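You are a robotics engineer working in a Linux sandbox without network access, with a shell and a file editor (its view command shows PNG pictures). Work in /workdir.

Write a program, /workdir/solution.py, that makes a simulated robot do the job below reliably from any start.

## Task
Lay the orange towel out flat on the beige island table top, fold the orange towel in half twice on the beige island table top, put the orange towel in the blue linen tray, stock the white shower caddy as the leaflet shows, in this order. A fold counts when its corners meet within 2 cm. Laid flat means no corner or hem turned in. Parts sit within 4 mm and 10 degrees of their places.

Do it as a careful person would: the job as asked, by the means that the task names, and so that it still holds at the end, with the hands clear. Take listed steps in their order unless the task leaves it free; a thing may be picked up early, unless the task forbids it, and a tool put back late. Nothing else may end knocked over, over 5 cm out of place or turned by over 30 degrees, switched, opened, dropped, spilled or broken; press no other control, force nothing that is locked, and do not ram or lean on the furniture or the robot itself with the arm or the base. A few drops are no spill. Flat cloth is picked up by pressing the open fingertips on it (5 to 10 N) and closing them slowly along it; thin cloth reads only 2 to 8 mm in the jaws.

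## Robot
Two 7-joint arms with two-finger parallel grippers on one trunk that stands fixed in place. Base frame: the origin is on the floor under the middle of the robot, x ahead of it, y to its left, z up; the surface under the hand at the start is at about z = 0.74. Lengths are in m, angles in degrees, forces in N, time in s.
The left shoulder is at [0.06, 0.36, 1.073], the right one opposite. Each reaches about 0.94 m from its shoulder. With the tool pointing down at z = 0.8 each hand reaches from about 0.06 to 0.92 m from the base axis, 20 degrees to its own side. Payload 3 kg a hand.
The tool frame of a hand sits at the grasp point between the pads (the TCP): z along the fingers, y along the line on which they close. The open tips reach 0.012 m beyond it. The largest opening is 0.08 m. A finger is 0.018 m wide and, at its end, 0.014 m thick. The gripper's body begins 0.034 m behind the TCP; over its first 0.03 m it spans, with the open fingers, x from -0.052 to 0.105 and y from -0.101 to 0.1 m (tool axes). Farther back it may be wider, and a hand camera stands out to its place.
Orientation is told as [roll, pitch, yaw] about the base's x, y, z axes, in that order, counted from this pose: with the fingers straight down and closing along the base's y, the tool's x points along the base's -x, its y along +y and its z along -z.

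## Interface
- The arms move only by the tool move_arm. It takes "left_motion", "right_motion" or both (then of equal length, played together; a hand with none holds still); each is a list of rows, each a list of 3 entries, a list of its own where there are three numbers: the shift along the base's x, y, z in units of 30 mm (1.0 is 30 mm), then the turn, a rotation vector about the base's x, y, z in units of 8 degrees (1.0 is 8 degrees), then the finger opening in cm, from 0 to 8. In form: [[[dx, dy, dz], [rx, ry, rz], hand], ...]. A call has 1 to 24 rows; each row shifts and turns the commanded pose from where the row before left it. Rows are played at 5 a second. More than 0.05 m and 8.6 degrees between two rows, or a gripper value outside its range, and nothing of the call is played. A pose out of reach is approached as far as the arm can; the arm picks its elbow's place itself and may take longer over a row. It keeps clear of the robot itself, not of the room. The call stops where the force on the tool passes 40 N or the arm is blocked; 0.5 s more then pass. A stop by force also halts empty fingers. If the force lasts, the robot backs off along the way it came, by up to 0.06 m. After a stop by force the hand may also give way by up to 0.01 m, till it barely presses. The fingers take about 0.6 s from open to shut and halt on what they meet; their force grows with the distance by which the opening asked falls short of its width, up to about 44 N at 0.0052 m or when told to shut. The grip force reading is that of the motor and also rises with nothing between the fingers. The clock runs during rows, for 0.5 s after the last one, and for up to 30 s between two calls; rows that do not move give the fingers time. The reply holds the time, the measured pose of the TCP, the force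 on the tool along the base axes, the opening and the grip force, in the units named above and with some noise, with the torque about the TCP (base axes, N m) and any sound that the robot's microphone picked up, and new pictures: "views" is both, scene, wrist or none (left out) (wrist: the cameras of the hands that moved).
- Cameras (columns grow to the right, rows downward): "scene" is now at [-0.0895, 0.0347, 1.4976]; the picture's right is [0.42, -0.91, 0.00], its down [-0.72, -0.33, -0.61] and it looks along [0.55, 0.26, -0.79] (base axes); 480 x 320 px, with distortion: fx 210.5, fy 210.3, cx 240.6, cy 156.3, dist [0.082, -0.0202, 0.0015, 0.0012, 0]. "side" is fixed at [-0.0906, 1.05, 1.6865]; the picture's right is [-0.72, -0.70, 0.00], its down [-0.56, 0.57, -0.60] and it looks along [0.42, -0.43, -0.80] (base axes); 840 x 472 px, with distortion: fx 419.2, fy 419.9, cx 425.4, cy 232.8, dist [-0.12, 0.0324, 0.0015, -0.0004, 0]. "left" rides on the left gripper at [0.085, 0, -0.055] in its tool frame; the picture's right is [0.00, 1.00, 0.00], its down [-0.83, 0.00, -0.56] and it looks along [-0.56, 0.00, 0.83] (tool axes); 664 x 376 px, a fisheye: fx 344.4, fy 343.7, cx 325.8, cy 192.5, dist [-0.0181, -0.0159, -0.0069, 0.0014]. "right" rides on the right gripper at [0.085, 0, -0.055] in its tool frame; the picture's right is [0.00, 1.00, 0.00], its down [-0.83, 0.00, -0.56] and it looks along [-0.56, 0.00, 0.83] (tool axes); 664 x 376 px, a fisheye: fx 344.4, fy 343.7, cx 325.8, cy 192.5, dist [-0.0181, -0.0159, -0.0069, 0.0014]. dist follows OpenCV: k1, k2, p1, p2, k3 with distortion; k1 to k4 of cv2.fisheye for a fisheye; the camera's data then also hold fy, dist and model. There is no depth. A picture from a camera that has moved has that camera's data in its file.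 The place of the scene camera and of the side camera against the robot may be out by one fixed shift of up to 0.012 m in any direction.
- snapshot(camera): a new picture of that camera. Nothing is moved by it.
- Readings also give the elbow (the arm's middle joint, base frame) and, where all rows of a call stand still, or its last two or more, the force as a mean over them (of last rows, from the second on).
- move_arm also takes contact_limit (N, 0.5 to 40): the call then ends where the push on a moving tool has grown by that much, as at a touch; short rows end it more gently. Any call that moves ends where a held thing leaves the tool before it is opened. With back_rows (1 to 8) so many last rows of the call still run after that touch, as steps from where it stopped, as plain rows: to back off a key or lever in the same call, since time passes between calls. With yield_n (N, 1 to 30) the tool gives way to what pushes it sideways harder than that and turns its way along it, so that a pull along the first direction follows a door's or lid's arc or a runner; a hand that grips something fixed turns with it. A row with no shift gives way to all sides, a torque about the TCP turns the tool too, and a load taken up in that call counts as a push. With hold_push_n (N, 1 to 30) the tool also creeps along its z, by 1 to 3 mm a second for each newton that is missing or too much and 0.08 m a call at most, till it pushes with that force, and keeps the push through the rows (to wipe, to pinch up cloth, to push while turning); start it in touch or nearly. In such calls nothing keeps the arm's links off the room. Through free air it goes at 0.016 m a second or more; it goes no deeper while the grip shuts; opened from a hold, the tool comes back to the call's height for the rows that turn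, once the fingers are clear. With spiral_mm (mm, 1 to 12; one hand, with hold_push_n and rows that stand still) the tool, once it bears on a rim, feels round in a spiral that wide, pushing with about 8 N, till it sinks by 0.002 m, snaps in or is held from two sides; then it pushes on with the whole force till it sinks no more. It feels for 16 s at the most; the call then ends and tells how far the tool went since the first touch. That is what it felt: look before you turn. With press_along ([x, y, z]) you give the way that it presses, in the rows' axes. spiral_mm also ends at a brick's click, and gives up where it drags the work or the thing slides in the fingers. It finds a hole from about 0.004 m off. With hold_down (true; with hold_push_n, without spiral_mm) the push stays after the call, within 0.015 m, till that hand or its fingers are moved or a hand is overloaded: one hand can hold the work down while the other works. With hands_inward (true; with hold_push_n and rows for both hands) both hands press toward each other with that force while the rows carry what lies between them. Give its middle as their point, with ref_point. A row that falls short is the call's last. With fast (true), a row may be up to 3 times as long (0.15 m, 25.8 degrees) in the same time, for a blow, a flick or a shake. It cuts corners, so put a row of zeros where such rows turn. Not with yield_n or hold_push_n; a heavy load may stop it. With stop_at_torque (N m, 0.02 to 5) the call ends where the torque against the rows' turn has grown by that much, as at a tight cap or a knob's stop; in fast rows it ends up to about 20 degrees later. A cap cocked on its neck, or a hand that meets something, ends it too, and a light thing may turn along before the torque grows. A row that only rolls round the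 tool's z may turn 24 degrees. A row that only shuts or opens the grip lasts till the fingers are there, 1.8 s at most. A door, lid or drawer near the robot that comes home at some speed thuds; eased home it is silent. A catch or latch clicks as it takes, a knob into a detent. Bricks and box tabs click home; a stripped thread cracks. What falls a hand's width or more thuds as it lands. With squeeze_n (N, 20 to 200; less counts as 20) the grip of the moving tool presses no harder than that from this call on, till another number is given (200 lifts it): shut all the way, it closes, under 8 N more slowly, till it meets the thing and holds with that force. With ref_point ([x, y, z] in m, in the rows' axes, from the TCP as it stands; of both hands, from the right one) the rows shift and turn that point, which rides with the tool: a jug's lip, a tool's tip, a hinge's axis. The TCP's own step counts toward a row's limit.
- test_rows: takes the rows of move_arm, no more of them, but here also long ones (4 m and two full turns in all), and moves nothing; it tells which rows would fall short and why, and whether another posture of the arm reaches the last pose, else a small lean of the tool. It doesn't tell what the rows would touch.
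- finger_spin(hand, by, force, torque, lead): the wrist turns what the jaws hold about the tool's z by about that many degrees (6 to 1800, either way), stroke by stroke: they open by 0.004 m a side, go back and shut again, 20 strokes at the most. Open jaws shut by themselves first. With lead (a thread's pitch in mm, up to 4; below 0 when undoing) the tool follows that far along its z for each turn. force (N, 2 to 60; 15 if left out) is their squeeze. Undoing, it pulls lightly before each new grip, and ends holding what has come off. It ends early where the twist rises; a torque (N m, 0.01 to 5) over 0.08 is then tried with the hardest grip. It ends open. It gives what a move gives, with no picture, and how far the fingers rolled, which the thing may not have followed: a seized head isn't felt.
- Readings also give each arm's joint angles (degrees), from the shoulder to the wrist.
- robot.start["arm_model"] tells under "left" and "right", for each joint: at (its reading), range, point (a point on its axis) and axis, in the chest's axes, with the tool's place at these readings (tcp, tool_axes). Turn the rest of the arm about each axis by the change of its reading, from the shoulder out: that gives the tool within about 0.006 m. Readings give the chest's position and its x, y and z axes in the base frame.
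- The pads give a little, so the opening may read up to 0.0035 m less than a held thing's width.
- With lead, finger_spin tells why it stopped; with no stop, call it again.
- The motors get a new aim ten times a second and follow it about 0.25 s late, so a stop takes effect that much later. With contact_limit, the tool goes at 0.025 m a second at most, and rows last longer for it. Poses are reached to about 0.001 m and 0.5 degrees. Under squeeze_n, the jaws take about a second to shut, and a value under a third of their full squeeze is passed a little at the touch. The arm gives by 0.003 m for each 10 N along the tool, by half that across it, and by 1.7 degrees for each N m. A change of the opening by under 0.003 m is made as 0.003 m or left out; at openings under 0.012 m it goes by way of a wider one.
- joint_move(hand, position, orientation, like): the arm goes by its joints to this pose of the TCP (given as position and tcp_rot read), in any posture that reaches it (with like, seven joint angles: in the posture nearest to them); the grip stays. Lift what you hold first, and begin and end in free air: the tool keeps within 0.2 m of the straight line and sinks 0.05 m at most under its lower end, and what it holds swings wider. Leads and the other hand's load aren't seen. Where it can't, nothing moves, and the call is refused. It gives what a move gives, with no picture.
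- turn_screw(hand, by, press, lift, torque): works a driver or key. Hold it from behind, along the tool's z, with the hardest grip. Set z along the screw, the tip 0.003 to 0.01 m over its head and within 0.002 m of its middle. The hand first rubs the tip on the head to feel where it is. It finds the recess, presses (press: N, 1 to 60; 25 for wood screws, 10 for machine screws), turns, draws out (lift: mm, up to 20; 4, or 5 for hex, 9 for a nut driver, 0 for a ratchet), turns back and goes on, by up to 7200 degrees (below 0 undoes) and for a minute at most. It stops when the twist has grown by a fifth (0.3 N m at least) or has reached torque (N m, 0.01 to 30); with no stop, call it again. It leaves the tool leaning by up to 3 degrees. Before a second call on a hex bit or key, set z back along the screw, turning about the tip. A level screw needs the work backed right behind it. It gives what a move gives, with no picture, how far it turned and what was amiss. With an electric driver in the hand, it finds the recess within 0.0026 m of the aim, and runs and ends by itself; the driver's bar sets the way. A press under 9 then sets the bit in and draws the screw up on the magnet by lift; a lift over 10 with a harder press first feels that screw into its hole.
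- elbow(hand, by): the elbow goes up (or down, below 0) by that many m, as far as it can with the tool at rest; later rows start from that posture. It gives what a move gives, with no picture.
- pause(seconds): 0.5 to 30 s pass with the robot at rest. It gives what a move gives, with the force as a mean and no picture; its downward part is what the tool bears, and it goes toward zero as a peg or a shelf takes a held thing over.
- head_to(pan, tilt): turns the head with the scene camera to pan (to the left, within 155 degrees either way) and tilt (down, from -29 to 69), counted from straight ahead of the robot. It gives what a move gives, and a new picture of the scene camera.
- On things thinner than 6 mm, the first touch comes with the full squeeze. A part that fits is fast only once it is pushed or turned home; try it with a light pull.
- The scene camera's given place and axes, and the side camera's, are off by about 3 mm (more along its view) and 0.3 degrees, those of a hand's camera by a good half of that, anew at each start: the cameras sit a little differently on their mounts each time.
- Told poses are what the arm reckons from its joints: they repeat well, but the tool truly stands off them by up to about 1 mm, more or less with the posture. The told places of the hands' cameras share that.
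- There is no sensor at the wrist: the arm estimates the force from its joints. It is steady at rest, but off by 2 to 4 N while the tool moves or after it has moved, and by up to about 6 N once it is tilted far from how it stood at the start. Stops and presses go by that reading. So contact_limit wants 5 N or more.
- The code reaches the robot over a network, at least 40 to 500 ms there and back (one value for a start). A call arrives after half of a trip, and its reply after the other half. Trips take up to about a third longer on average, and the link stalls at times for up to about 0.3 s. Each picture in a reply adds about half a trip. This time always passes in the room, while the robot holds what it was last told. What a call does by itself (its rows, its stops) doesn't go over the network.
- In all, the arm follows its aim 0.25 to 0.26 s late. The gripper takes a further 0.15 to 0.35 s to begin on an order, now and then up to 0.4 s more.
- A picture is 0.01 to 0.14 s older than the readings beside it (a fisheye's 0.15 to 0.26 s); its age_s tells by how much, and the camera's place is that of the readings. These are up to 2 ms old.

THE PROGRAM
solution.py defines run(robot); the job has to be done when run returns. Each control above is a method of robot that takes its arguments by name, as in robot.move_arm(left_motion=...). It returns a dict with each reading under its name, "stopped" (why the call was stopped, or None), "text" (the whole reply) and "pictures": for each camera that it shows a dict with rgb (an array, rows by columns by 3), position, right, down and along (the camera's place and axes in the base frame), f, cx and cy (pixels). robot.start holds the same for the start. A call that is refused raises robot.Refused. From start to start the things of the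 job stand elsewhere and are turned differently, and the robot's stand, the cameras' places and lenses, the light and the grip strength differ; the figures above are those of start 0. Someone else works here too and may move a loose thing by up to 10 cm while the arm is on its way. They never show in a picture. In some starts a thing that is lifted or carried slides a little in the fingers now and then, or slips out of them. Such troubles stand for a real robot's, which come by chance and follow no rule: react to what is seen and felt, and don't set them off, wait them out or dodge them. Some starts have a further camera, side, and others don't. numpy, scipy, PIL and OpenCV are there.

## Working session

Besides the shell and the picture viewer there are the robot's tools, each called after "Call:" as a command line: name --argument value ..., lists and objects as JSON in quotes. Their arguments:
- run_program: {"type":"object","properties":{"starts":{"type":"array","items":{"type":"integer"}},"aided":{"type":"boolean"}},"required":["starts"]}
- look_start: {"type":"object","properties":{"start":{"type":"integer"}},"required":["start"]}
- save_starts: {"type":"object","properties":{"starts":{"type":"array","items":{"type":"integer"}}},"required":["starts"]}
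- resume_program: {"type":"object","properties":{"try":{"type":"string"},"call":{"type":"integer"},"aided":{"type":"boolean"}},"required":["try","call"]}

Start 0 reads:
time: 0.0
left_position: [0.3981, 0.4244, 1.0213]
left_tcp_rot: [0.1, -0.1, -0.1]
left_ft_force: [0.0, 0.0, 0.0]
left_wrist_torque: [0.0, 0.0, 0.0]
left_opening: 0.0801
left_gripper_force: 0.0
left_joint angles: [-13.0, -33.5, 2.3, 158.7, 1.5, 54.8, -12.1]
left_elbow: [-0.0419, 0.3331, 1.3818]
right_position: [0.4848, 0.0264, 1.0318]
right_tcp_rot: [0.0, 0.0, -0.1]
right_ft_force: [0.0, 0.0, 0.0]
right_wrist_torque: [0.0, 0.0, 0.0]
right_opening: 0.0801
right_gripper_force: 0.1
right_joint angles: [38.1, 6.7, 4.3, 116.1, -0.6, 57.2, 42.8]
right_elbow: [0.1491, -0.2821, 1.377]
chest position: [0.0, 0.0001, 1.0731]
chest axes: [[1.0, 0.0, 0.0], [0.0, 1.0, 0.0], [0.0, 0.0, 1.0]]
head pan, tilt: [25.0, 52.3]
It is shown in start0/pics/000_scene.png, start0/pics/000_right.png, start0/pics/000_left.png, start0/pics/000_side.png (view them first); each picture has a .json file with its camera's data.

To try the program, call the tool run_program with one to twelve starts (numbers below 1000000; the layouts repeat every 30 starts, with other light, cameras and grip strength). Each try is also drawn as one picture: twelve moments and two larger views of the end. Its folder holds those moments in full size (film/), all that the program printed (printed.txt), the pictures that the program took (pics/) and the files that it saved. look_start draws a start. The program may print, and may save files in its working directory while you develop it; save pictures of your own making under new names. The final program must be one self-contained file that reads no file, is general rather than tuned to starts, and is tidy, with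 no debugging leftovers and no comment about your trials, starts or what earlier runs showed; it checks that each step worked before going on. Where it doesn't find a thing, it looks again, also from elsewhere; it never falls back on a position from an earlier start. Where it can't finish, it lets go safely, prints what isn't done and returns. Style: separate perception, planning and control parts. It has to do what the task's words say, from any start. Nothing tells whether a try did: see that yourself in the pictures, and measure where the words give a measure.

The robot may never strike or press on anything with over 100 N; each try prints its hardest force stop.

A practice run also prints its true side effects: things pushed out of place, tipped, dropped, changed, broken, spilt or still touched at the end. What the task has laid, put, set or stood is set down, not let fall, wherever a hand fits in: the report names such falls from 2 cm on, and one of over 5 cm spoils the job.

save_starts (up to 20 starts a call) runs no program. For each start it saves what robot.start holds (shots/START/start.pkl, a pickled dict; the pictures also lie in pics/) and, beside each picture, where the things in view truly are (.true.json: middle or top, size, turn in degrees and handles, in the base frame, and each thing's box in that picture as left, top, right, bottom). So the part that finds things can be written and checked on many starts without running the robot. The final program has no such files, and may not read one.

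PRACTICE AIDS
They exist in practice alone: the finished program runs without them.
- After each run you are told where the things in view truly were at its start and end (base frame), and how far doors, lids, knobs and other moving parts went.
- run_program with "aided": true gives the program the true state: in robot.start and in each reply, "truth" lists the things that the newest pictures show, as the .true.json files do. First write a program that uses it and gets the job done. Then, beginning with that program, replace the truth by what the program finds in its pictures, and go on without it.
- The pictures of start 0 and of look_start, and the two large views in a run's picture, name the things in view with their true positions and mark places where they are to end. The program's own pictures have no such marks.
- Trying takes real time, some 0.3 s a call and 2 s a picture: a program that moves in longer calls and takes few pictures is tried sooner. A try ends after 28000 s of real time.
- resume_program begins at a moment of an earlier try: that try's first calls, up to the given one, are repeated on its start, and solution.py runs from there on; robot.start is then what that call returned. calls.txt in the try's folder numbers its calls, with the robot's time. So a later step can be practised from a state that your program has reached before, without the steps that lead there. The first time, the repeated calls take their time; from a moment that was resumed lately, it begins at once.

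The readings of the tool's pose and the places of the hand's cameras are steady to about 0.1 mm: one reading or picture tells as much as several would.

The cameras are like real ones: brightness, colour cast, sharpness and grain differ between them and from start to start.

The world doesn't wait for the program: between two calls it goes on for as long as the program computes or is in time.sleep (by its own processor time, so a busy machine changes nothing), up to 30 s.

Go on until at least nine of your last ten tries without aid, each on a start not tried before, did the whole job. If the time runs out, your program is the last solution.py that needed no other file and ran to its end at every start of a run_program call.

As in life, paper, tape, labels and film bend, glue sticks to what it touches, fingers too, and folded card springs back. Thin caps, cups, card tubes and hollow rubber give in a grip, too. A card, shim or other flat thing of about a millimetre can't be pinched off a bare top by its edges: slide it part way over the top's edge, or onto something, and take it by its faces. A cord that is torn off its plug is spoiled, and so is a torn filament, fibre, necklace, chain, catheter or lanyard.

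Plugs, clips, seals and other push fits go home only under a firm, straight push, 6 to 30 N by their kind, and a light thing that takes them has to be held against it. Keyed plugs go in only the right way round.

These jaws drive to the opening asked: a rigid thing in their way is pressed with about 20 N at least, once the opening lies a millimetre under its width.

```bash
cd /workdir; ls -laR . | head -60; nproc; free -g; python3 -c "import cv2, scipy, numpy, sys; print(cv2.__version__, scipy.__version__, numpy.__version__, sys.version)"; pip list 2>/dev/null
```

```text
.:
total 16
drwxr-xr-x  4 agent agent 4096 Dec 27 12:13 .
drwxr-xr-x 22 root  root  4096 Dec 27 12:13 ..
drwxr-xr-x  2 agent agent 4096 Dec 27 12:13 pics
drwxr-xr-x  3 agent agent 4096 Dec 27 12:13 start0

./pics:
total 8
drwxr-xr-x 2 agent agent 4096 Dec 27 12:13 .
drwxr-xr-x 4 agent agent 4096 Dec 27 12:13 ..

./start0:
total 12
drwxr-xr-x 3 agent agent 4096 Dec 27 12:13 .
drwxr-xr-x 4 agent agent 4096 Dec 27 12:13 ..
drwxr-xr-x 2 agent agent 4096 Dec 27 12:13 pics

./start0/pics:
total 1532
drwxr-xr-x 2 agent agent   4096 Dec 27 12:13 .
drwxr-xr-x 3 agent agent   4096 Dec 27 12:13 ..
-rw-r--r-- 1 agent agent    270 Jan  1  1970 000_left.json
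-rw-r--r-- 1 agent agent 313031 Jan  1  1970 000_left.png
-rw-r--r-- 1 agent agent    274 Jan  1  1970 000_right.json
-rw-r--r-- 1 agent agent 306984 Jan  1  1970 000_right.png
-rw-r--r-- 1 agent agent    275 Jan  1  1970 000_scene.json
-rw-r--r-- 1 agent agent 244380 Jan  1  1970 000_scene.png
-rw-r--r-- 1 agent agent    275 Jan  1  1970 000_side.json
-rw-r--r-- 1 agent agent 675543 Jan  1  1970 000_side.png
2
               total        used        free      shared  buff/cache   available
Mem:               3           0           3           0           0           3
Swap:              0           0           0
4.12.0 1.16.1 2.3.5 3.13.15 (main, Aug  5 2026, 12:25:43) [GCC 15.3.0]
```

View /workdir/start0/pics/000_scene.png

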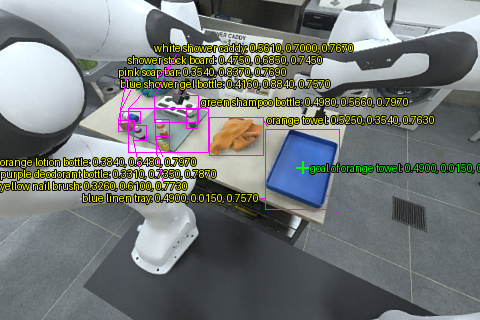

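View /workdir/start0/pics/000_side.png

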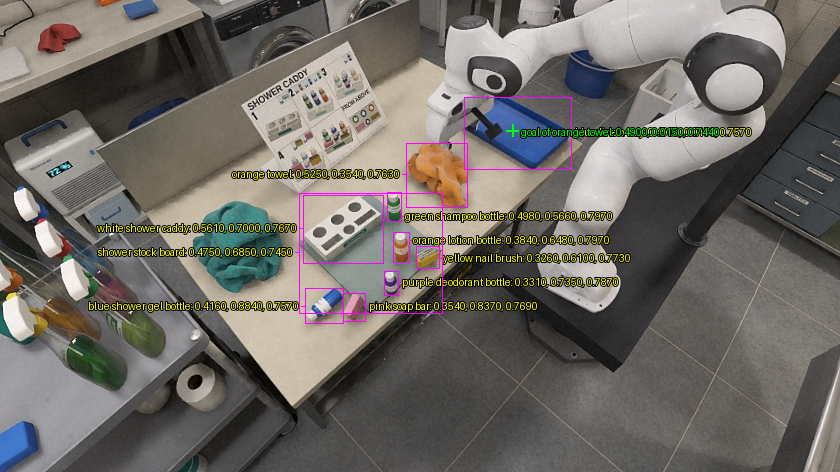

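View /workdir/start0/pics/000_left.png

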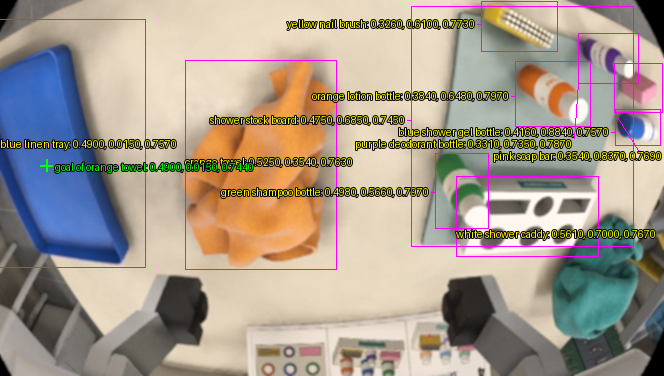

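View /workdir/start0/pics/000_right.png

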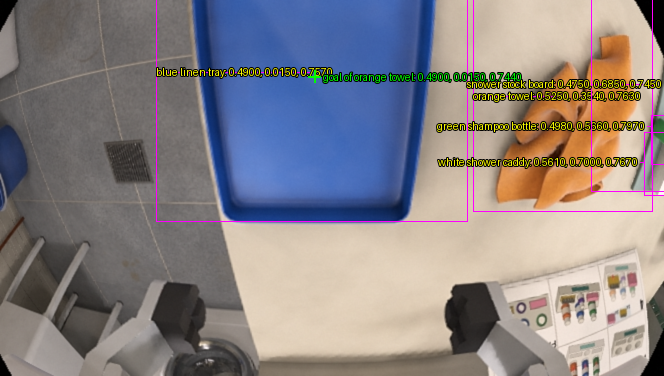

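Call:
save_starts --starts '[0,1,2,3,4,5,6,7,8,9,10,11,12,13,14,15,16,17,18,19]'

```text
shots/0: start.pkl, pics/000_scene.true.json, pics/000_right.true.json, pics/000_left.true.json, pics/000_side.true.json
shots/1: start.pkl, pics/000_scene.true.json, pics/000_right.true.json, pics/000_left.true.json, pics/000_side.true.json
shots/2: start.pkl, pics/000_scene.true.json, pics/000_right.true.json, pics/000_left.true.json, pics/000_side.true.json
shots/3: start.pkl, pics/000_scene.true.json, pics/000_right.true.json, pics/000_left.true.json, pics/000_side.true.json
shots/4: start.pkl, pics/000_scene.true.json, pics/000_right.true.json, pics/000_left.true.json, pics/000_side.true.json
shots/5: start.pkl, pics/000_scene.true.json, pics/000_right.true.json, pics/000_left.true.json, pics/000_side.true.json
shots/6: start.pkl, pics/000_scene.true.json, pics/000_right.true.json, pics/000_left.true.json, pics/000_side.true.json
shots/7: start.pkl, pics/000_scene.true.json, pics/000_right.true.json, pics/000_left.true.json, pics/000_side.true.json
shots/8: start.pkl, pics/000_scene.true.json, pics/000_right.true.json, pics/000_left.true.json, pics/000_side.true.json
shots/9: start.pkl, pics/000_scene.true.json, pics/000_right.true.json, pics/000_left.true.json, pics/000_side.true.json
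shots/10: start.pkl, pics/000_scene.true.json, pics/000_right.true.json, pics/000_left.true.json, pics/000_side.true.json
shots/11: start.pkl, pics/000_scene.true.json, pics/000_right.true.json, pics/000_left.true.json, pics/000_side.true.json
shots/12: start.pkl, pics/000_scene.true.json, pics/000_right.true.json, pics/000_left.true.json, pics/000_side.true.json
shots/13: start.pkl, pics/000_scene.true.json, pics/000_right.true.json, pics/000_left.true.json, pics/000_side.true.json
shots/14: start.pkl, pics/000_scene.true.json, pics/000_right.true.json, pics/000_left.true.json, pics/000_side.true.json
shots/15: start.pkl, pics/000_scene.true.json, pics/000_right.true.json, pics/000_left.true.json, pics/000_side.true.json
shots/16: start.pkl, pics/000_scene.true.json, pics/000_right.true.json, pics/000_left.true.json, pics/000_side.true.json
shots/17: start.pkl, pics/000_scene.true.json, pics/000_right.true.json, pics/000_left.true.json, pics/000_side.true.json
shots/18: start.pkl, pics/000_scene.true.json, pics/000_right.true.json, pics/000_left.true.json, pics/000_side.true.json
shots/19: start.pkl, pics/000_scene.true.json, pics/000_right.true.json, pics/000_left.true.json, pics/000_side.true.json
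```

```bash
cd /workdir; cat start0/pics/*.json; ls -R shots | head -40
```

```text
{"position": [0.3125, 0.4239, 1.0768], "right": [0.0012, 1.0, 0.0009], "down": [0.8272, -0.0015, 0.5619], "along": [0.5619, 0.0, -0.8272], "f": 344.4, "cx": 325.8, "cy": 192.5, "fy": 343.7, "dist": [-0.0181, -0.0159, -0.0069, 0.0014], "model": "fisheye", "age_s": 0.234}{"position": [0.4002, 0.0264, 1.0868], "right": [0.0001, 1.0, -0.0003], "down": [0.8277, 0.0001, 0.5611], "along": [0.5611, -0.0003, -0.8277], "f": 344.4, "cx": 325.8, "cy": 192.5, "fy": 343.7, "dist": [-0.0181, -0.0159, -0.0069, 0.0014], "model": "fisheye", "age_s": 0.229}{"position": [-0.0895, 0.0347, 1.4976], "right": [0.4222, -0.9065, 0.0], "down": [-0.717, -0.3339, -0.6119], "along": [0.5547, 0.2584, -0.7909], "f": 210.5, "cx": 240.6, "cy": 156.3, "fy": 210.3, "dist": [0.082, -0.0202, 0.0015, 0.0012, 0], "model": "radial", "age_s": 0.031}{"position": [-0.0906, 1.05, 1.6865], "right": [-0.7185, -0.6955, 0.0], "down": [-0.5551, 0.5735, -0.6024], "along": [0.4189, -0.4328, -0.7982], "f": 419.2, "cx": 425.4, "cy": 232.8, "fy": 419.9, "dist": [-0.12, 0.0324, 0.0015, -0.0004, 0], "model": "radial", "age_s": 0.032}shots:
0
1
10
11
12
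13
14
15
16
17
18
19
2
3
4
5
6
7
8
9

shots/0:
pics
start.pkl

shots/0/pics:
000_left.json
000_left.png
000_left.true.json
000_right.json
000_right.png
000_right.true.json
000_scene.json
000_scene.png
000_scene.true.json
000_side.json
000_side.png
000_side.true.json
```

```bash
cd /workdir; cat shots/0/pics/000_side.true.json; echo; python3 -c "
import pickle
s=pickle.load(open('shots/0/start.pkl','rb'))
for k,v in s.items():
    if k=='pictures':
        for c,p in v.items(): print(c,{a:(b if a!='rgb' else b.shape) for a,b in p.items()})
    else: print(k,repr(v))
"
```

```text
{"time_s": 0.0, "things": [{"name": "orange towel", "centre": [0.525, 0.354, 0.763], "corners": [[0.398, 0.368, 0.743], [0.643, 0.255, 0.752], [0.609, 0.409, 0.776], [0.38, 0.404, 0.766]], "top_z": 0.806, "own_corners": [[0.516, 0.32, 0.742], [0.643, 0.255, 0.752], [0.636, 0.3, 0.773], [0.398, 0.368, 0.743]], "lies_open": 0.24, "box": [406, 143, 467, 207]}, {"name": "beige island table top", "top": [0.674, 0.485, 0.74], "size": [1.19, 0.778], "yaw": -90.0}, {"name": "blue linen tray", "top": [0.49, 0.015, 0.744], "size": [0.214, 0.324], "yaw": -90.0}, {"name": "green shampoo bottle", "centre": [0.498, 0.566, 0.797], "size": [0.035, 0.035, 0.095], "yaw": -45.0, "tilt": 0, "foot_top_z": [0.75, 0.845], "box": [387, 192, 401, 221]}, {"name": "blue shower gel bottle", "centre": [0.416, 0.884, 0.757], "size": [0.035, 0.035, 0.095], "yaw": -179.0, "tilt": 90, "foot_top_z": [0.733, 0.781], "box": [305, 288, 343, 323]}, {"name": "orange lotion bottle", "centre": [0.384, 0.648, 0.797], "size": [0.035, 0.035, 0.095], "yaw": -7.0, "tilt": 0, "foot_top_z": [0.75, 0.845], "box": [393, 232, 409, 262]}, {"name": "purple deodorant bottle", "centre": [0.331, 0.735, 0.787], "size": [0.03, 0.03, 0.075], "yaw": 111.0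, "tilt": 0, "foot_top_z": [0.75, 0.825], "box": [384, 271, 398, 295]}, {"name": "pink soap bar", "centre": [0.354, 0.837, 0.769], "size": [0.056, 0.022, 0.046], "yaw": -70.0, "tilt": 12, "foot_top_z": [0.74, 0.798], "box": [343, 293, 365, 321]}, {"name": "yellow nail brush", "centre": [0.326, 0.61, 0.773], "size": [0.062, 0.02, 0.046], "yaw": -104.0, "tilt": 0, "foot_top_z": [0.75, 0.796], "box": [416, 246, 439, 268]}, {"name": "blue linen tray", "centre": [0.49, 0.015, 0.757], "size": [0.22, 0.33, 0.035], "yaw": -90.0, "tilt": 0, "foot_top_z": [0.74, 0.775], "box": [464, 97, 571, 169]}, {"name": "shower stock board", "centre": [0.475, 0.685, 0.745], "size": [0.26, 0.3, 0.01], "yaw": -90.0, "tilt": 0, "foot_top_z": [0.74, 0.75], "box": [299, 193, 442, 313]}, {"name": "white shower caddy", "centre": [0.561, 0.7, 0.767], "size": [0.194, 0.098, 0.034], "yaw": -90.0, "tilt": 0, "foot_top_z": [0.75, 0.784], "box": [303, 195, 383, 263]}]}
stopped None
text 'time: 0.0\nleft_position: [0.3981, 0.4244, 1.0213]\nleft_tcp_rot: [0.1, -0.1, -0.1]\nleft_ft_force: [0.0, 0.0, 0.0]\nleft_wrist_torque: [0.0, 0.0, 0.0]\nleft_opening: 0.0801\nleft_gripper_force: 0.0\nleft_joint angles: [-13.0, -33.5, 2.3, 158.7, 1.5, 54.8, -12.1]\nleft_elbow: [-0.0419, 0.3331, 1.3818]\nright_position: [0.4848, 0.0264, 1.0318]\nright_tcp_rot: [0.0, 0.0, -0.1]\nright_ft_force: [0.0, 0.0, 0.0]\nright_wrist_torque: [0.0, 0.0, 0.0]\nright_opening: 0.0801\nright_gripper_force: 0.1\nright_joint angles: [38.1, 6.7, 4.3, 116.1, -0.6, 57.2, 42.8]\nright_elbow: [0.1491, -0.2821, 1.377]\nchest position: [0.0, 0.0001, 1.0731]\nchest axes: [[1.0, 0.0, 0.0], [0.0, 1.0, 0.0], [0.0, 0.0, 1.0]]\nhead pan, tilt: [25.0, 52.3]'
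time 0.0
left_position [0.3981, 0.4244, 1.0213]
left_tcp_rot [0.1, -0.1, -0.1]
left_ft_force [0.0, 0.0, 0.0]
left_wrist_torque [0.0, 0.0, 0.0]
left_opening 0.0801
left_gripper_force 0.0
left_joint angles [-13.0, -33.5, 2.3, 158.7, 1.5, 54.8, -12.1]
left_elbow [-0.0419, 0.3331, 1.3818]
right_position [0.4848, 0.0264, 1.0318]
right_tcp_rot [0.0, 0.0, -0.1]
right_ft_force [0.0, 0.0, 0.0]
right_wrist_torque [0.0, 0.0, 0.0]
right_opening 0.0801
right_gripper_force 0.1
right_joint angles [38.1, 6.7, 4.3, 116.1, -0.6, 57.2, 42.8]
right_elbow [0.1491, -0.2821, 1.377]
chest position [0.0, 0.0001, 1.0731]
chest axes [[1.0, 0.0, 0.0], [0.0, 1.0, 0.0], [0.0, 0.0, 1.0]]
head pan, tilt [25.0, 52.3]
scene {'position': array([-0.0895,  0.0347,  1.4976]), 'right': array([ 0.4222, -0.9065,  0.    ]), 'down': array([-0.717 , -0.3339, -0.6119]), 'along': array([ 0.5547,  0.2584, -0.7909]), 'f': 210.5, 'cx': 240.6, 'cy': 156.3, 'fy': 210.3, 'dist': array([ 0.082 , -0.0202,  0.0015,  0.0012,  0.    ]), 'model': 'radial', 'age_s': 0.031, 'rgb': (320, 480, 3)}
right {'position': array([0.4002, 0.0264, 1.0868]), 'right': array([ 1.e-04,  1.e+00, -3.e-04]), 'down': array([8.277e-01, 1.000e-04, 5.611e-01]), 'along': array([ 5.611e-01, -3.000e-04, -8.277e-01]), 'f': 344.4, 'cx': 325.8, 'cy': 192.5, 'fy': 343.7, 'dist': array([-0.0181, -0.0159, -0.0069,  0.0014]), 'model': 'fisheye', 'age_s': 0.229, 'rgb': (376, 664, 3)}
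left {'position': array([0.3125, 0.4239, 1.0768]), 'right': array([1.2e-03, 1.0e+00, 9.0e-04]), 'down': array([ 0.8272, -0.0015,  0.5619]), 'along': array([ 0.5619,  0.    , -0.8272]), 'f': 344.4, 'cx': 325.8, 'cy': 192.5, 'fy': 343.7, 'dist': array([-0.0181, -0.0159, -0.0069,  0.0014]), 'model': 'fisheye', 'age_s': 0.234, 'rgb': (376, 664, 3)}
side {'position': array([-0.0906,  1.05  ,  1.6865]), 'right': array([-0.7185, -0.6955,  0.    ]), 'down': array([-0.5551,  0.5735, -0.6024]), 'along': array([ 0.4189, -0.4328, -0.7982]), 'f': 419.2, 'cx': 425.4, 'cy': 232.8, 'fy': 419.9, 'dist': array([-0.12  ,  0.0324,  0.0015, -0.0004,  0.    ]), 'model': 'radial', 'age_s': 0.032, 'rgb': (472, 840, 3)}
arm_model {'left': {'at': [-13.04, -33.51, 2.32, 158.66, 1.46, 54.76, -12.08], 'range': [[-164.0, 164.0], [-99.0, 99.0], [-164.0, 164.0], [6.0, 174.0], [-164.0, 164.0], [-33.0, 179.0], [-209.0, 119.0]], 'point': [[0.06, 0.36, 0.0], [0.06, 0.36, 0.0], [-0.1099, 0.3206, 0.2635], [-0.0422, 0.3329, 0.309], [0.3117, 0.4059, 0.1552], [0.3117, 0.4059, 0.1552], [0.3979, 0.4243, 0.0484]], 'axis': [[0.0, 0.0, -1.0], [-0.2257, 0.9742, 0.0], [0.5378, 0.1246, -0.8338], [-0.1926, 0.981, 0.0223], [-0.7996, -0.1701, 0.5759], [-0.2071, 0.9783, 0.0014], [-0.0009, -0.0017, 1.0]], 'slides': [False, False, False, False, False, False, False], 'tcp': [0.398, 0.4245, -0.0516], 'tool_axes': [[-1.0, 0.0022, -0.0009], [0.0022, 1.0, 0.0017], [0.0009, 0.0017, -1.0]]}, 'right': {'at': [38.08, 6.7, 4.32, 116.1, -0.59, 57.22, 42.77], 'range': [[-164.0, 164.0], [-99.0, 99.0], [-164.0, 164.0], [6.0, 174.0], [-164.0, 164.0], [-33.0, 179.0], [-209.0, 119.0]], 'point': [[0.06, -0.36, 0.0], [0.06, -0.36, 0.0], [0.089, -0.3373, 0.3138], [0.1495, -0.282, 0.3043], [0.4202, -0.0334, 0.1658], [0.4202, -0.0334, 0.1658], [0.4848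, 0.0263, 0.0588]], 'axis': [[0.0, 0.0, 1.0], [-0.6168, 0.7871, 0.0], [0.0918, 0.0719, 0.9932], [-0.674, 0.7387, 0.0088], [0.6179, 0.5702, -0.5413], [-0.6781, 0.735, 0.0001], [0.0, 0.0002, -1.0]], 'slides': [False, False, False, False, False, False, False], 'tcp': [0.4848, 0.0263, -0.0412], 'tool_axes': [[-1.0, 0.0012, 0.0], [0.0012, 1.0, 0.0002], [0.0, 0.0002, -1.0]]}}
```

Call:
save_starts --starts '[20,21,22,23,24,25,26,27,28,29]'

```text
shots/20: start.pkl, pics/000_scene.true.json, pics/000_right.true.json, pics/000_left.true.json, pics/000_side.true.json
shots/21: start.pkl, pics/000_scene.true.json, pics/000_right.true.json, pics/000_left.true.json, pics/000_side.true.json
shots/22: start.pkl, pics/000_scene.true.json, pics/000_right.true.json, pics/000_left.true.json, pics/000_side.true.json
shots/23: start.pkl, pics/000_scene.true.json, pics/000_right.true.json, pics/000_left.true.json, pics/000_side.true.json
shots/24: start.pkl, pics/000_scene.true.json, pics/000_right.true.json, pics/000_left.true.json, pics/000_side.true.json
shots/25: start.pkl, pics/000_scene.true.json, pics/000_right.true.json, pics/000_left.true.json, pics/000_side.true.json
shots/26: start.pkl, pics/000_scene.true.json, pics/000_right.true.json, pics/000_left.true.json, pics/000_side.true.json
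shots/27: start.pkl, pics/000_scene.true.json, pics/000_right.true.json, pics/000_left.true.json, pics/000_side.true.json
shots/28: start.pkl, pics/000_scene.true.json, pics/000_right.true.json, pics/000_left.true.json, pics/000_side.true.json
shots/29: start.pkl, pics/000_scene.true.json, pics/000_right.true.json, pics/000_left.true.json, pics/000_side.true.json
```

```bash
cd /workdir; mkdir -p dev tmp; cat > dev/summ.py <<'E'
import pickle, json, glob, numpy as np, cv2
def things(s):
    d={}
    for f in glob.glob(f'shots/{s}/pics/*.true.json'):
        for t in json.load(open(f))['things']:
            d[t['name']+('_top' if 'top' in t else '')]=t
    return d
if __name__=='__main__':
  for s in range(30):
    st=pickle.load(open(f'shots/{s}/start.pkl','rb'))
    print('==',s,list(st['pictures']),st['left_position'],st['right_position'],st['head pan, tilt'],st['chest position'])
    for k,t in sorted(things(s).items()):
        print('   ',k,t.get('centre',t.get('top')),t.get('size'),t.get('yaw'),t.get('tilt'),t.get('lies_open',''))
E
python3 dev/summ.py | head -150
python3 - <<'E'
import cv2, numpy as np
for k in range(0,30,6):
    ims=[cv2.imread(f'/workdir/shots/{s}/pics/000_side.png') for s in range(k,k+6)]
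    ims=[cv2.resize(i,(840,472)) for i in ims]
    cv2.imwrite(f'/workdir/tmp/side{k}.png',np.vstack([np.hstack(ims[i:i+2]) for i in (0,2,4)]))
E
```

```text
== 0 ['scene', 'right', 'left', 'side'] [0.3981, 0.4244, 1.0213] [0.4848, 0.0264, 1.0318] [25.0, 52.3] [0.0, 0.0001, 1.0731]
    beige island table top_top [0.674, 0.485, 0.74] [1.19, 0.778] -90.0 None 
    blue linen tray [0.49, 0.015, 0.757] [0.22, 0.33, 0.035] -90.0 0 
    blue linen tray_top [0.49, 0.015, 0.744] [0.214, 0.324] -90.0 None 
    blue shower gel bottle [0.416, 0.884, 0.757] [0.035, 0.035, 0.095] -179.0 90 
    green shampoo bottle [0.498, 0.566, 0.797] [0.035, 0.035, 0.095] -45.0 0 
    orange lotion bottle [0.384, 0.648, 0.797] [0.035, 0.035, 0.095] -7.0 0 
    orange towel [0.525, 0.354, 0.763] None None None 0.24
    pink soap bar [0.354, 0.837, 0.769] [0.056, 0.022, 0.046] -70.0 12 
    purple deodorant bottle [0.331, 0.735, 0.787] [0.03, 0.03, 0.075] 111.0 0 
    shower stock board [0.475, 0.685, 0.745] [0.26, 0.3, 0.01] -90.0 0 
    white shower caddy [0.561, 0.7, 0.767] [0.194, 0.098, 0.034] -90.0 0 
    yellow nail brush [0.326, 0.61, 0.773] [0.062, 0.02, 0.046] -104.0 0 
== 1 ['scene', 'right', 'left', 'side'] [0.313, 0.4162, 1.0988] [0.4828, 0.0524, 1.0247] [30.6, 53.3] [0.0002, -0.0001, 1.073]
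    beige island table top_top [0.674, 0.485, 0.74] [1.19, 0.778] -90.0 None 
    blue linen tray [0.49, 0.015, 0.757] [0.22, 0.33, 0.035] -90.0 0 
    blue linen tray_top [0.49, 0.015, 0.744] [0.214, 0.324] -90.0 None 
    blue shower gel bottle [0.476, 0.881, 0.758] [0.035, 0.035, 0.095] -2.0 90 
    green shampoo bottle [0.423, 0.556, 0.797] [0.035, 0.035, 0.095] -176.0 0 
    orange lotion bottle [0.394, 0.755, 0.797] [0.035, 0.035, 0.095] 113.0 0 
    orange towel [0.525, 0.354, 0.763] None None None 0.24
    pink soap bar [0.42, 0.616, 0.773] [0.056, 0.022, 0.046] -14.0 0 
    purple deodorant bottle [0.337, 0.517, 0.755] [0.03, 0.03, 0.075] 0.0 90 
    yellow nail brush [0.327, 0.707, 0.773] [0.062, 0.02, 0.046] -178.0 0 
== 2 ['scene', 'right', 'left', 'side'] [0.3134, 0.464, 1.0962] [0.4772, 0.0874, 1.0967] [27.0, 49.7] [-0.0, -0.0001, 1.0731]
    beige island table top_top [0.724, 0.485, 0.74] [1.19, 0.778] -90.0 None 
    blue linen tray [0.54, 0.015, 0.757] [0.22, 0.33, 0.035] -90.0 0 
    blue linen tray_top [0.54, 0.015, 0.744] [0.214, 0.324] -90.0 None 
    blue shower gel bottle [0.456, 0.769, 0.797] [0.035, 0.035, 0.095] 116.0 0 
    green shampoo bottle [0.527, 0.485, 0.757] [0.035, 0.035, 0.095] -3.0 90 
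    orange lotion bottle [0.52, 0.767, 0.797] [0.035, 0.035, 0.095] -173.0 0 
    orange towel [0.575, 0.355, 0.763] None None None 0.24
    pink soap bar [0.362, 0.787, 0.77] [0.056, 0.022, 0.046] -149.0 16 
    purple deodorant bottle [0.399, 0.695, 0.787] [0.03, 0.03, 0.075] -162.0 0 
    yellow nail brush [0.452, 0.641, 0.773] [0.062, 0.02, 0.046] -172.0 0 
== 3 ['scene', 'right', 'left', 'side'] [0.4126, 0.5034, 1.0707] [0.4059, 0.0602, 1.1065] [24.2, 51.4] [0.0001, 0.0, 1.0731]
    beige island table top_top [0.674, 0.485, 0.74] [1.19, 0.778] -90.0 None 
    blue linen tray [0.49, 0.015, 0.757] [0.22, 0.33, 0.035] -90.0 0 
    blue linen tray_top [0.49, 0.015, 0.744] [0.214, 0.324] -90.0 None 
    blue shower gel bottle [0.431, 0.747, 0.797] [0.035, 0.035, 0.095] -24.0 0 
    green shampoo bottle [0.351, 0.721, 0.797] [0.035, 0.035, 0.095] -75.0 0 
    orange lotion bottle [0.503, 0.479, 0.758] [0.035, 0.035, 0.095] -178.0 90 
    orange towel [0.525, 0.355, 0.763] None None None 0.24
    pink soap bar [0.332, 0.651, 0.773] [0.056, 0.022, 0.046] -56.0 0 
    purple deodorant bottle [0.376, 0.573, 0.787] [0.03, 0.03, 0.075] -136.0 0 
    shower stock board [0.475, 0.685, 0.745] [0.26, 0.3, 0.01] -90.0 0 
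    white shower caddy [0.561, 0.7, 0.767] [0.194, 0.098, 0.034] -90.0 0 
    yellow nail brush [0.402, 0.656, 0.773] [0.062, 0.02, 0.046] -95.0 0 
== 4 ['scene', 'right', 'left', 'side'] [0.3603, 0.4364, 1.0305] [0.5475, 0.0265, 1.0309] [29.7, 51.9] [0.0001, -0.0, 1.073]
    beige island table top_top [0.674, 0.535, 0.74] [1.19, 0.778] -90.0 None 
    blue linen tray [0.49, 0.065, 0.757] [0.22, 0.33, 0.035] -90.0 0 
    blue linen tray_top [0.49, 0.065, 0.744] [0.214, 0.324] -90.0 None 
    blue shower gel bottle [0.435, 0.852, 0.797] [0.035, 0.035, 0.095] -100.0 0 
    green shampoo bottle [0.462, 0.766, 0.797] [0.035, 0.035, 0.095] 119.0 0 
    orange lotion bottle [0.336, 0.657, 0.797] [0.035, 0.035, 0.095] -77.0 0 
    orange towel [0.525, 0.404, 0.763] None None None 0.24
    pink soap bar [0.44, 0.675, 0.773] [0.056, 0.022, 0.046] -173.0 0 
    purple deodorant bottle [0.5, 0.616, 0.787] [0.03, 0.03, 0.075] 29.0 0 
    shower stock board [0.475, 0.735, 0.745] [0.26, 0.3, 0.01] -90.0 0 
    yellow nail brush [0.35, 0.744, 0.773] [0.062, 0.02, 0.046] -84.0 0 
== 5 ['scene', 'right', 'left', 'side'] [0.1919, 0.7585, 1.0631] [0.5199, 0.0404, 1.0462] [36.8, 47.2] [0.0, -0.0001, 1.073]
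    beige island table top_top [0.724, 0.485, 0.74] [1.19, 0.778] -90.0 None 
    blue linen tray [0.54, 0.015, 0.757] [0.22, 0.33, 0.035] -90.0 0 
    blue linen tray_top [0.54, 0.015, 0.744] [0.214, 0.324] -90.0 None 
    blue shower gel bottle [0.496, 0.739, 0.797] [0.035, 0.035, 0.095] 13.0 0 
    green shampoo bottle [0.488, 0.88, 0.758] [0.035, 0.035, 0.095] 2.0 90 
    orange lotion bottle [0.417, 0.559, 0.797] [0.035, 0.035, 0.095] -154.0 0 
    orange towel [0.575, 0.355, 0.763] None None None 0.24
    pink soap bar [0.359, 0.707, 0.77] [0.056, 0.022, 0.046] -170.0 14 
    purple deodorant bottle [0.53, 0.516, 0.755] [0.03, 0.03, 0.075] 169.0 90 
    yellow nail brush [0.526, 0.667, 0.773] [0.062, 0.02, 0.046] 112.0 0 
== 6 ['scene', 'right', 'left', 'side'] [0.3829, 0.5517, 1.0139] [0.4835, 0.0418, 1.0221] [26.9, 52.5] [-0.0001, -0.0001, 1.0731]
    beige island table top_top [0.674, 0.485, 0.74] [1.19, 0.778] -90.0 None 
    blue linen tray [0.49, 0.015, 0.757] [0.22, 0.33, 0.035] -90.0 0 
    blue linen tray_top [0.49, 0.015, 0.744] [0.214, 0.324] -90.0 None 
    blue shower gel bottle [0.462, 0.744, 0.797] [0.035, 0.035, 0.095] 25.0 0 
    green shampoo bottle [0.443, 0.562, 0.797] [0.035, 0.035, 0.095] -111.0 0 
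    orange lotion bottle [0.477, 0.682, 0.797] [0.035, 0.035, 0.095] -159.0 0 
    orange towel [0.525, 0.354, 0.763] None None None 0.24
    pink soap bar [0.336, 0.734, 0.773] [0.056, 0.022, 0.046] 149.0 0 
    purple deodorant bottle [0.385, 0.606, 0.787] [0.03, 0.03, 0.075] 9.0 0 
    shower stock board [0.475, 0.685, 0.745] [0.26, 0.3, 0.01] -90.0 0 
    white shower caddy [0.561, 0.7, 0.767] [0.194, 0.098, 0.034] -90.0 0 
    yellow nail brush [0.449, 0.622, 0.773] [0.062, 0.02, 0.046] 12.0 0 
== 7 ['scene', 'right', 'left', 'side'] [0.4525, 0.3638, 1.1033] [0.5943, -0.1479, 1.092] [2.9, 45.8] [-0.0001, 0.0, 1.073]
    beige island table top_top [0.824, 0.135, 0.74] [1.19, 0.778] -90.0 None 
    blue linen tray [0.64, -0.335, 0.757] [0.22, 0.33, 0.035] -90.0 0 
    blue linen tray_top [0.64, -0.335, 0.744] [0.214, 0.324] -90.0 None 
    blue shower gel bottle [0.603, 0.458, 0.797] [0.035, 0.035, 0.095] -134.0 0 
    green shampoo bottle [0.561, 0.387, 0.797] [0.035, 0.035, 0.095] 29.0 0 
    orange lotion bottle [0.617, 0.356, 0.797] [0.035, 0.035, 0.095] -178.0 0 
    orange towel [0.675, 0.005, 0.763] None None None 0.24
    pink soap bar [0.494, 0.438, 0.773] [0.056, 0.022, 0.046] 30.0 0 
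    purple deodorant bottle [0.496, 0.163, 0.755] [0.03, 0.03, 0.075] 0.0 90 
    shower stock board [0.625, 0.335, 0.745] [0.26, 0.3, 0.01] -90.0 0 
    white shower caddy [0.711, 0.35, 0.767] [0.194, 0.098, 0.034] -90.0 0 
    yellow nail brush [0.496, 0.312, 0.773] [0.062, 0.02, 0.046] 126.0 0 
== 8 ['scene', 'right', 'left', 'side'] [0.3622, 0.5036, 1.0358] [0.4796, 0.0741, 1.0325] [28.2, 52.1] [-0.0002, 0.0001, 1.0731]
    beige island table top_top [0.724, 0.435, 0.74] [1.19, 0.778] -90.0 None 
    blue linen tray [0.54, -0.035, 0.757] [0.22, 0.33, 0.035] -90.0 0 
    blue linen tray_top [0.54, -0.035, 0.744] [0.214, 0.324] -90.0 None 
    blue shower gel bottle [0.456, 0.828, 0.757] [0.035, 0.035, 0.095] 180.0 90 
    green shampoo bottle [0.47, 0.517, 0.797] [0.035, 0.035, 0.095] 19.0 0 
    orange lotion bottle [0.502, 0.681, 0.797] [0.035, 0.035, 0.095] 180.0 0 
    orange towel [0.575, 0.304, 0.763] None None None 0.24
    pink soap bar [0.337, 0.742, 0.751] [0.056, 0.022, 0.046] -108.0 90 
    purple deodorant bottle [0.383, 0.558, 0.787] [0.03, 0.03, 0.075] -50.0 0 
    shower stock board [0.525, 0.635, 0.745] [0.26, 0.3, 0.01] -90.0 0 
    white shower caddy [0.611, 0.65, 0.767] [0.194, 0.098, 0.034] -90.0 0 
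    yellow nail brush [0.427, 0.649, 0.773] [0.062, 0.02, 0.046] -3.0 0 
== 9 ['scene', 'right', 'left', 'side'] [0.4272, 0.4423, 1.0261] [0.4828, 0.0481, 1.0326] [22.9, 51.2] [-0.0001, -0.0001, 1.073]
    beige island table top_top [0.674, 0.485, 0.74] [1.19, 0.778] -90.0 None 
    blue linen tray [0.49, 0.015, 0.757] [0.22, 0.33, 0.035] -90.0 0 
    blue linen tray_top [0.49, 0.015, 0.744] [0.214, 0.324] -90.0 None 
    blue shower gel bottle [0.458, 0.748, 0.797] [0.035, 0.035, 0.095] -146.0 0 
    green shampoo bottle [0.402, 0.56, 0.797] [0.035, 0.035, 0.095] -127.0 0 
    orange lotion bottle [0.524, 0.557, 0.797] [0.035, 0.035, 0.095] 98.0 0 
    orange towel [0.525, 0.354, 0.763] None None None 0.24
    pink soap bar [0.367, 0.8, 0.773] [0.056, 0.022, 0.046] -93.0 0 
    purple deodorant bottle [0.43, 0.685, 0.787] [0.03, 0.03, 0.075] 18.0 0 
    shower stock board [0.475, 0.685, 0.745] [0.26, 0.3, 0.01] -90.0 0 
    white shower caddy [0.561, 0.7, 0.767] [0.194, 0.098, 0.034] -90.0 0 
    yellow nail brush [0.379, 0.633, 0.773] [0.062, 0.02, 0.046] -162.0 0 
== 10 ['scene', 'right', 'left', 'side'] [0.1925, 0.7583, 1.0859] [0.4074, 0.0477, 1.0575] [17.6, 47.7] [-0.0, -0.0001, 1.0728]
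    beige island table top_top [0.774, 0.435, 0.74] [1.19, 0.778] -90.0 None 
    blue linen tray [0.59, -0.035, 0.757] [0.22, 0.33, 0.035] -90.0 0 
    blue linen tray_top [0.59, -0.035, 0.744] [0.214, 0.324] -90.0 None 
    blue shower gel bottle [0.527, 0.764, 0.797] [0.035, 0.035, 0.095] 76.0 0 
    green shampoo bottle [0.628, 0.509, 0.797] [0.035, 0.035, 0.095] 13.0 0 
    orange lotion bottle [0.475, 0.615, 0.797] [0.035, 0.035, 0.095] 151.0 0 
    orange towel [0.625, 0.305, 0.763] None None None 0.24
    pink soap bar [0.451, 0.717, 0.773] [0.056, 0.022, 0.046] -15.0 0 
    purple deodorant bottle [0.535, 0.553, 0.787] [0.03, 0.03, 0.075] 34.0 0 
    yellow nail brush [0.427, 0.548, 0.773] [0.062, 0.02, 0.046] -139.0 0 
== 11 ['scene', 'right', 'left', 'side'] [0.3389, 0.427, 1.052] [0.5932, 0.0429, 1.0707] [23.4, 51.8] [-0.0002, 0.0001, 1.0729]
    beige island table top_top [0.674, 0.485, 0.74] [1.19, 0.778] -90.0 None 
    blue linen tray [0.49, 0.015, 0.757] [0.22, 0.33, 0.035] -90.0 0 
    blue linen tray_top [0.49, 0.015, 0.744] [0.214, 0.324] -90.0 None 
    blue shower gel bottle [0.45, 0.634, 0.797] [0.035, 0.035, 0.095] -125.0 0 
    green shampoo bottle [0.539, 0.497, 0.758] [0.035, 0.035, 0.095] 2.0 90 
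    orange lotion bottle [0.336, 0.642, 0.797] [0.035, 0.035, 0.095] 137.0 0 
    orange towel [0.525, 0.354, 0.763] None None None 0.24
    pink soap bar [0.33, 0.567, 0.773] [0.056, 0.022, 0.046] 155.0 0 
    purple deodorant bottle [0.421, 0.721, 0.787] [0.03, 0.03, 0.075] 135.0 0 
    shower stock board [0.475, 0.685, 0.745] [0.26, 0.3, 0.01] -90.0 0 
    yellow nail brush [0.488, 0.79, 0.773] [0.062, 0.02, 0.046] -92.0 0 
== 12 ['scene', 'right', 'left', 'side'] [0.4169, 0.5266, 0.9988] [0.4837, 0.0301, 1.0328] [28.5, 51.7] [-0.0, 0.0, 1.0731]
    beige island table top_top [0.674, 0.485, 0.74] [1.19, 0.778] -90.0 None 
    blue linen tray [0.49, 0.015, 0.757] [0.22, 0.33, 0.035] -90.0 0 
    blue linen tray_top [0.49, 0.015, 0.744] [0.214, 0.324] -90.0 None Traceback (most recent call last):
  File "/workdir/dev/summ.py", line 13, in <module>
    print('   ',k,t.get('centre',t.get('top')),t.get('size'),t.get('yaw'),t.get('tilt'),t.get('lies_open',''))
    ~~~~~^^^^^^^^^^^^^^^^^^^^^^^^^^^^^^^^^^^^^^^^^^^^^^^^^^^^^^^^^^^^^^^^^^^^^^^^^^^^^^^^^^^^^^^^^^^^^^^^^^^^^
BrokenPipeError: [Errno 32] Broken pipe
```

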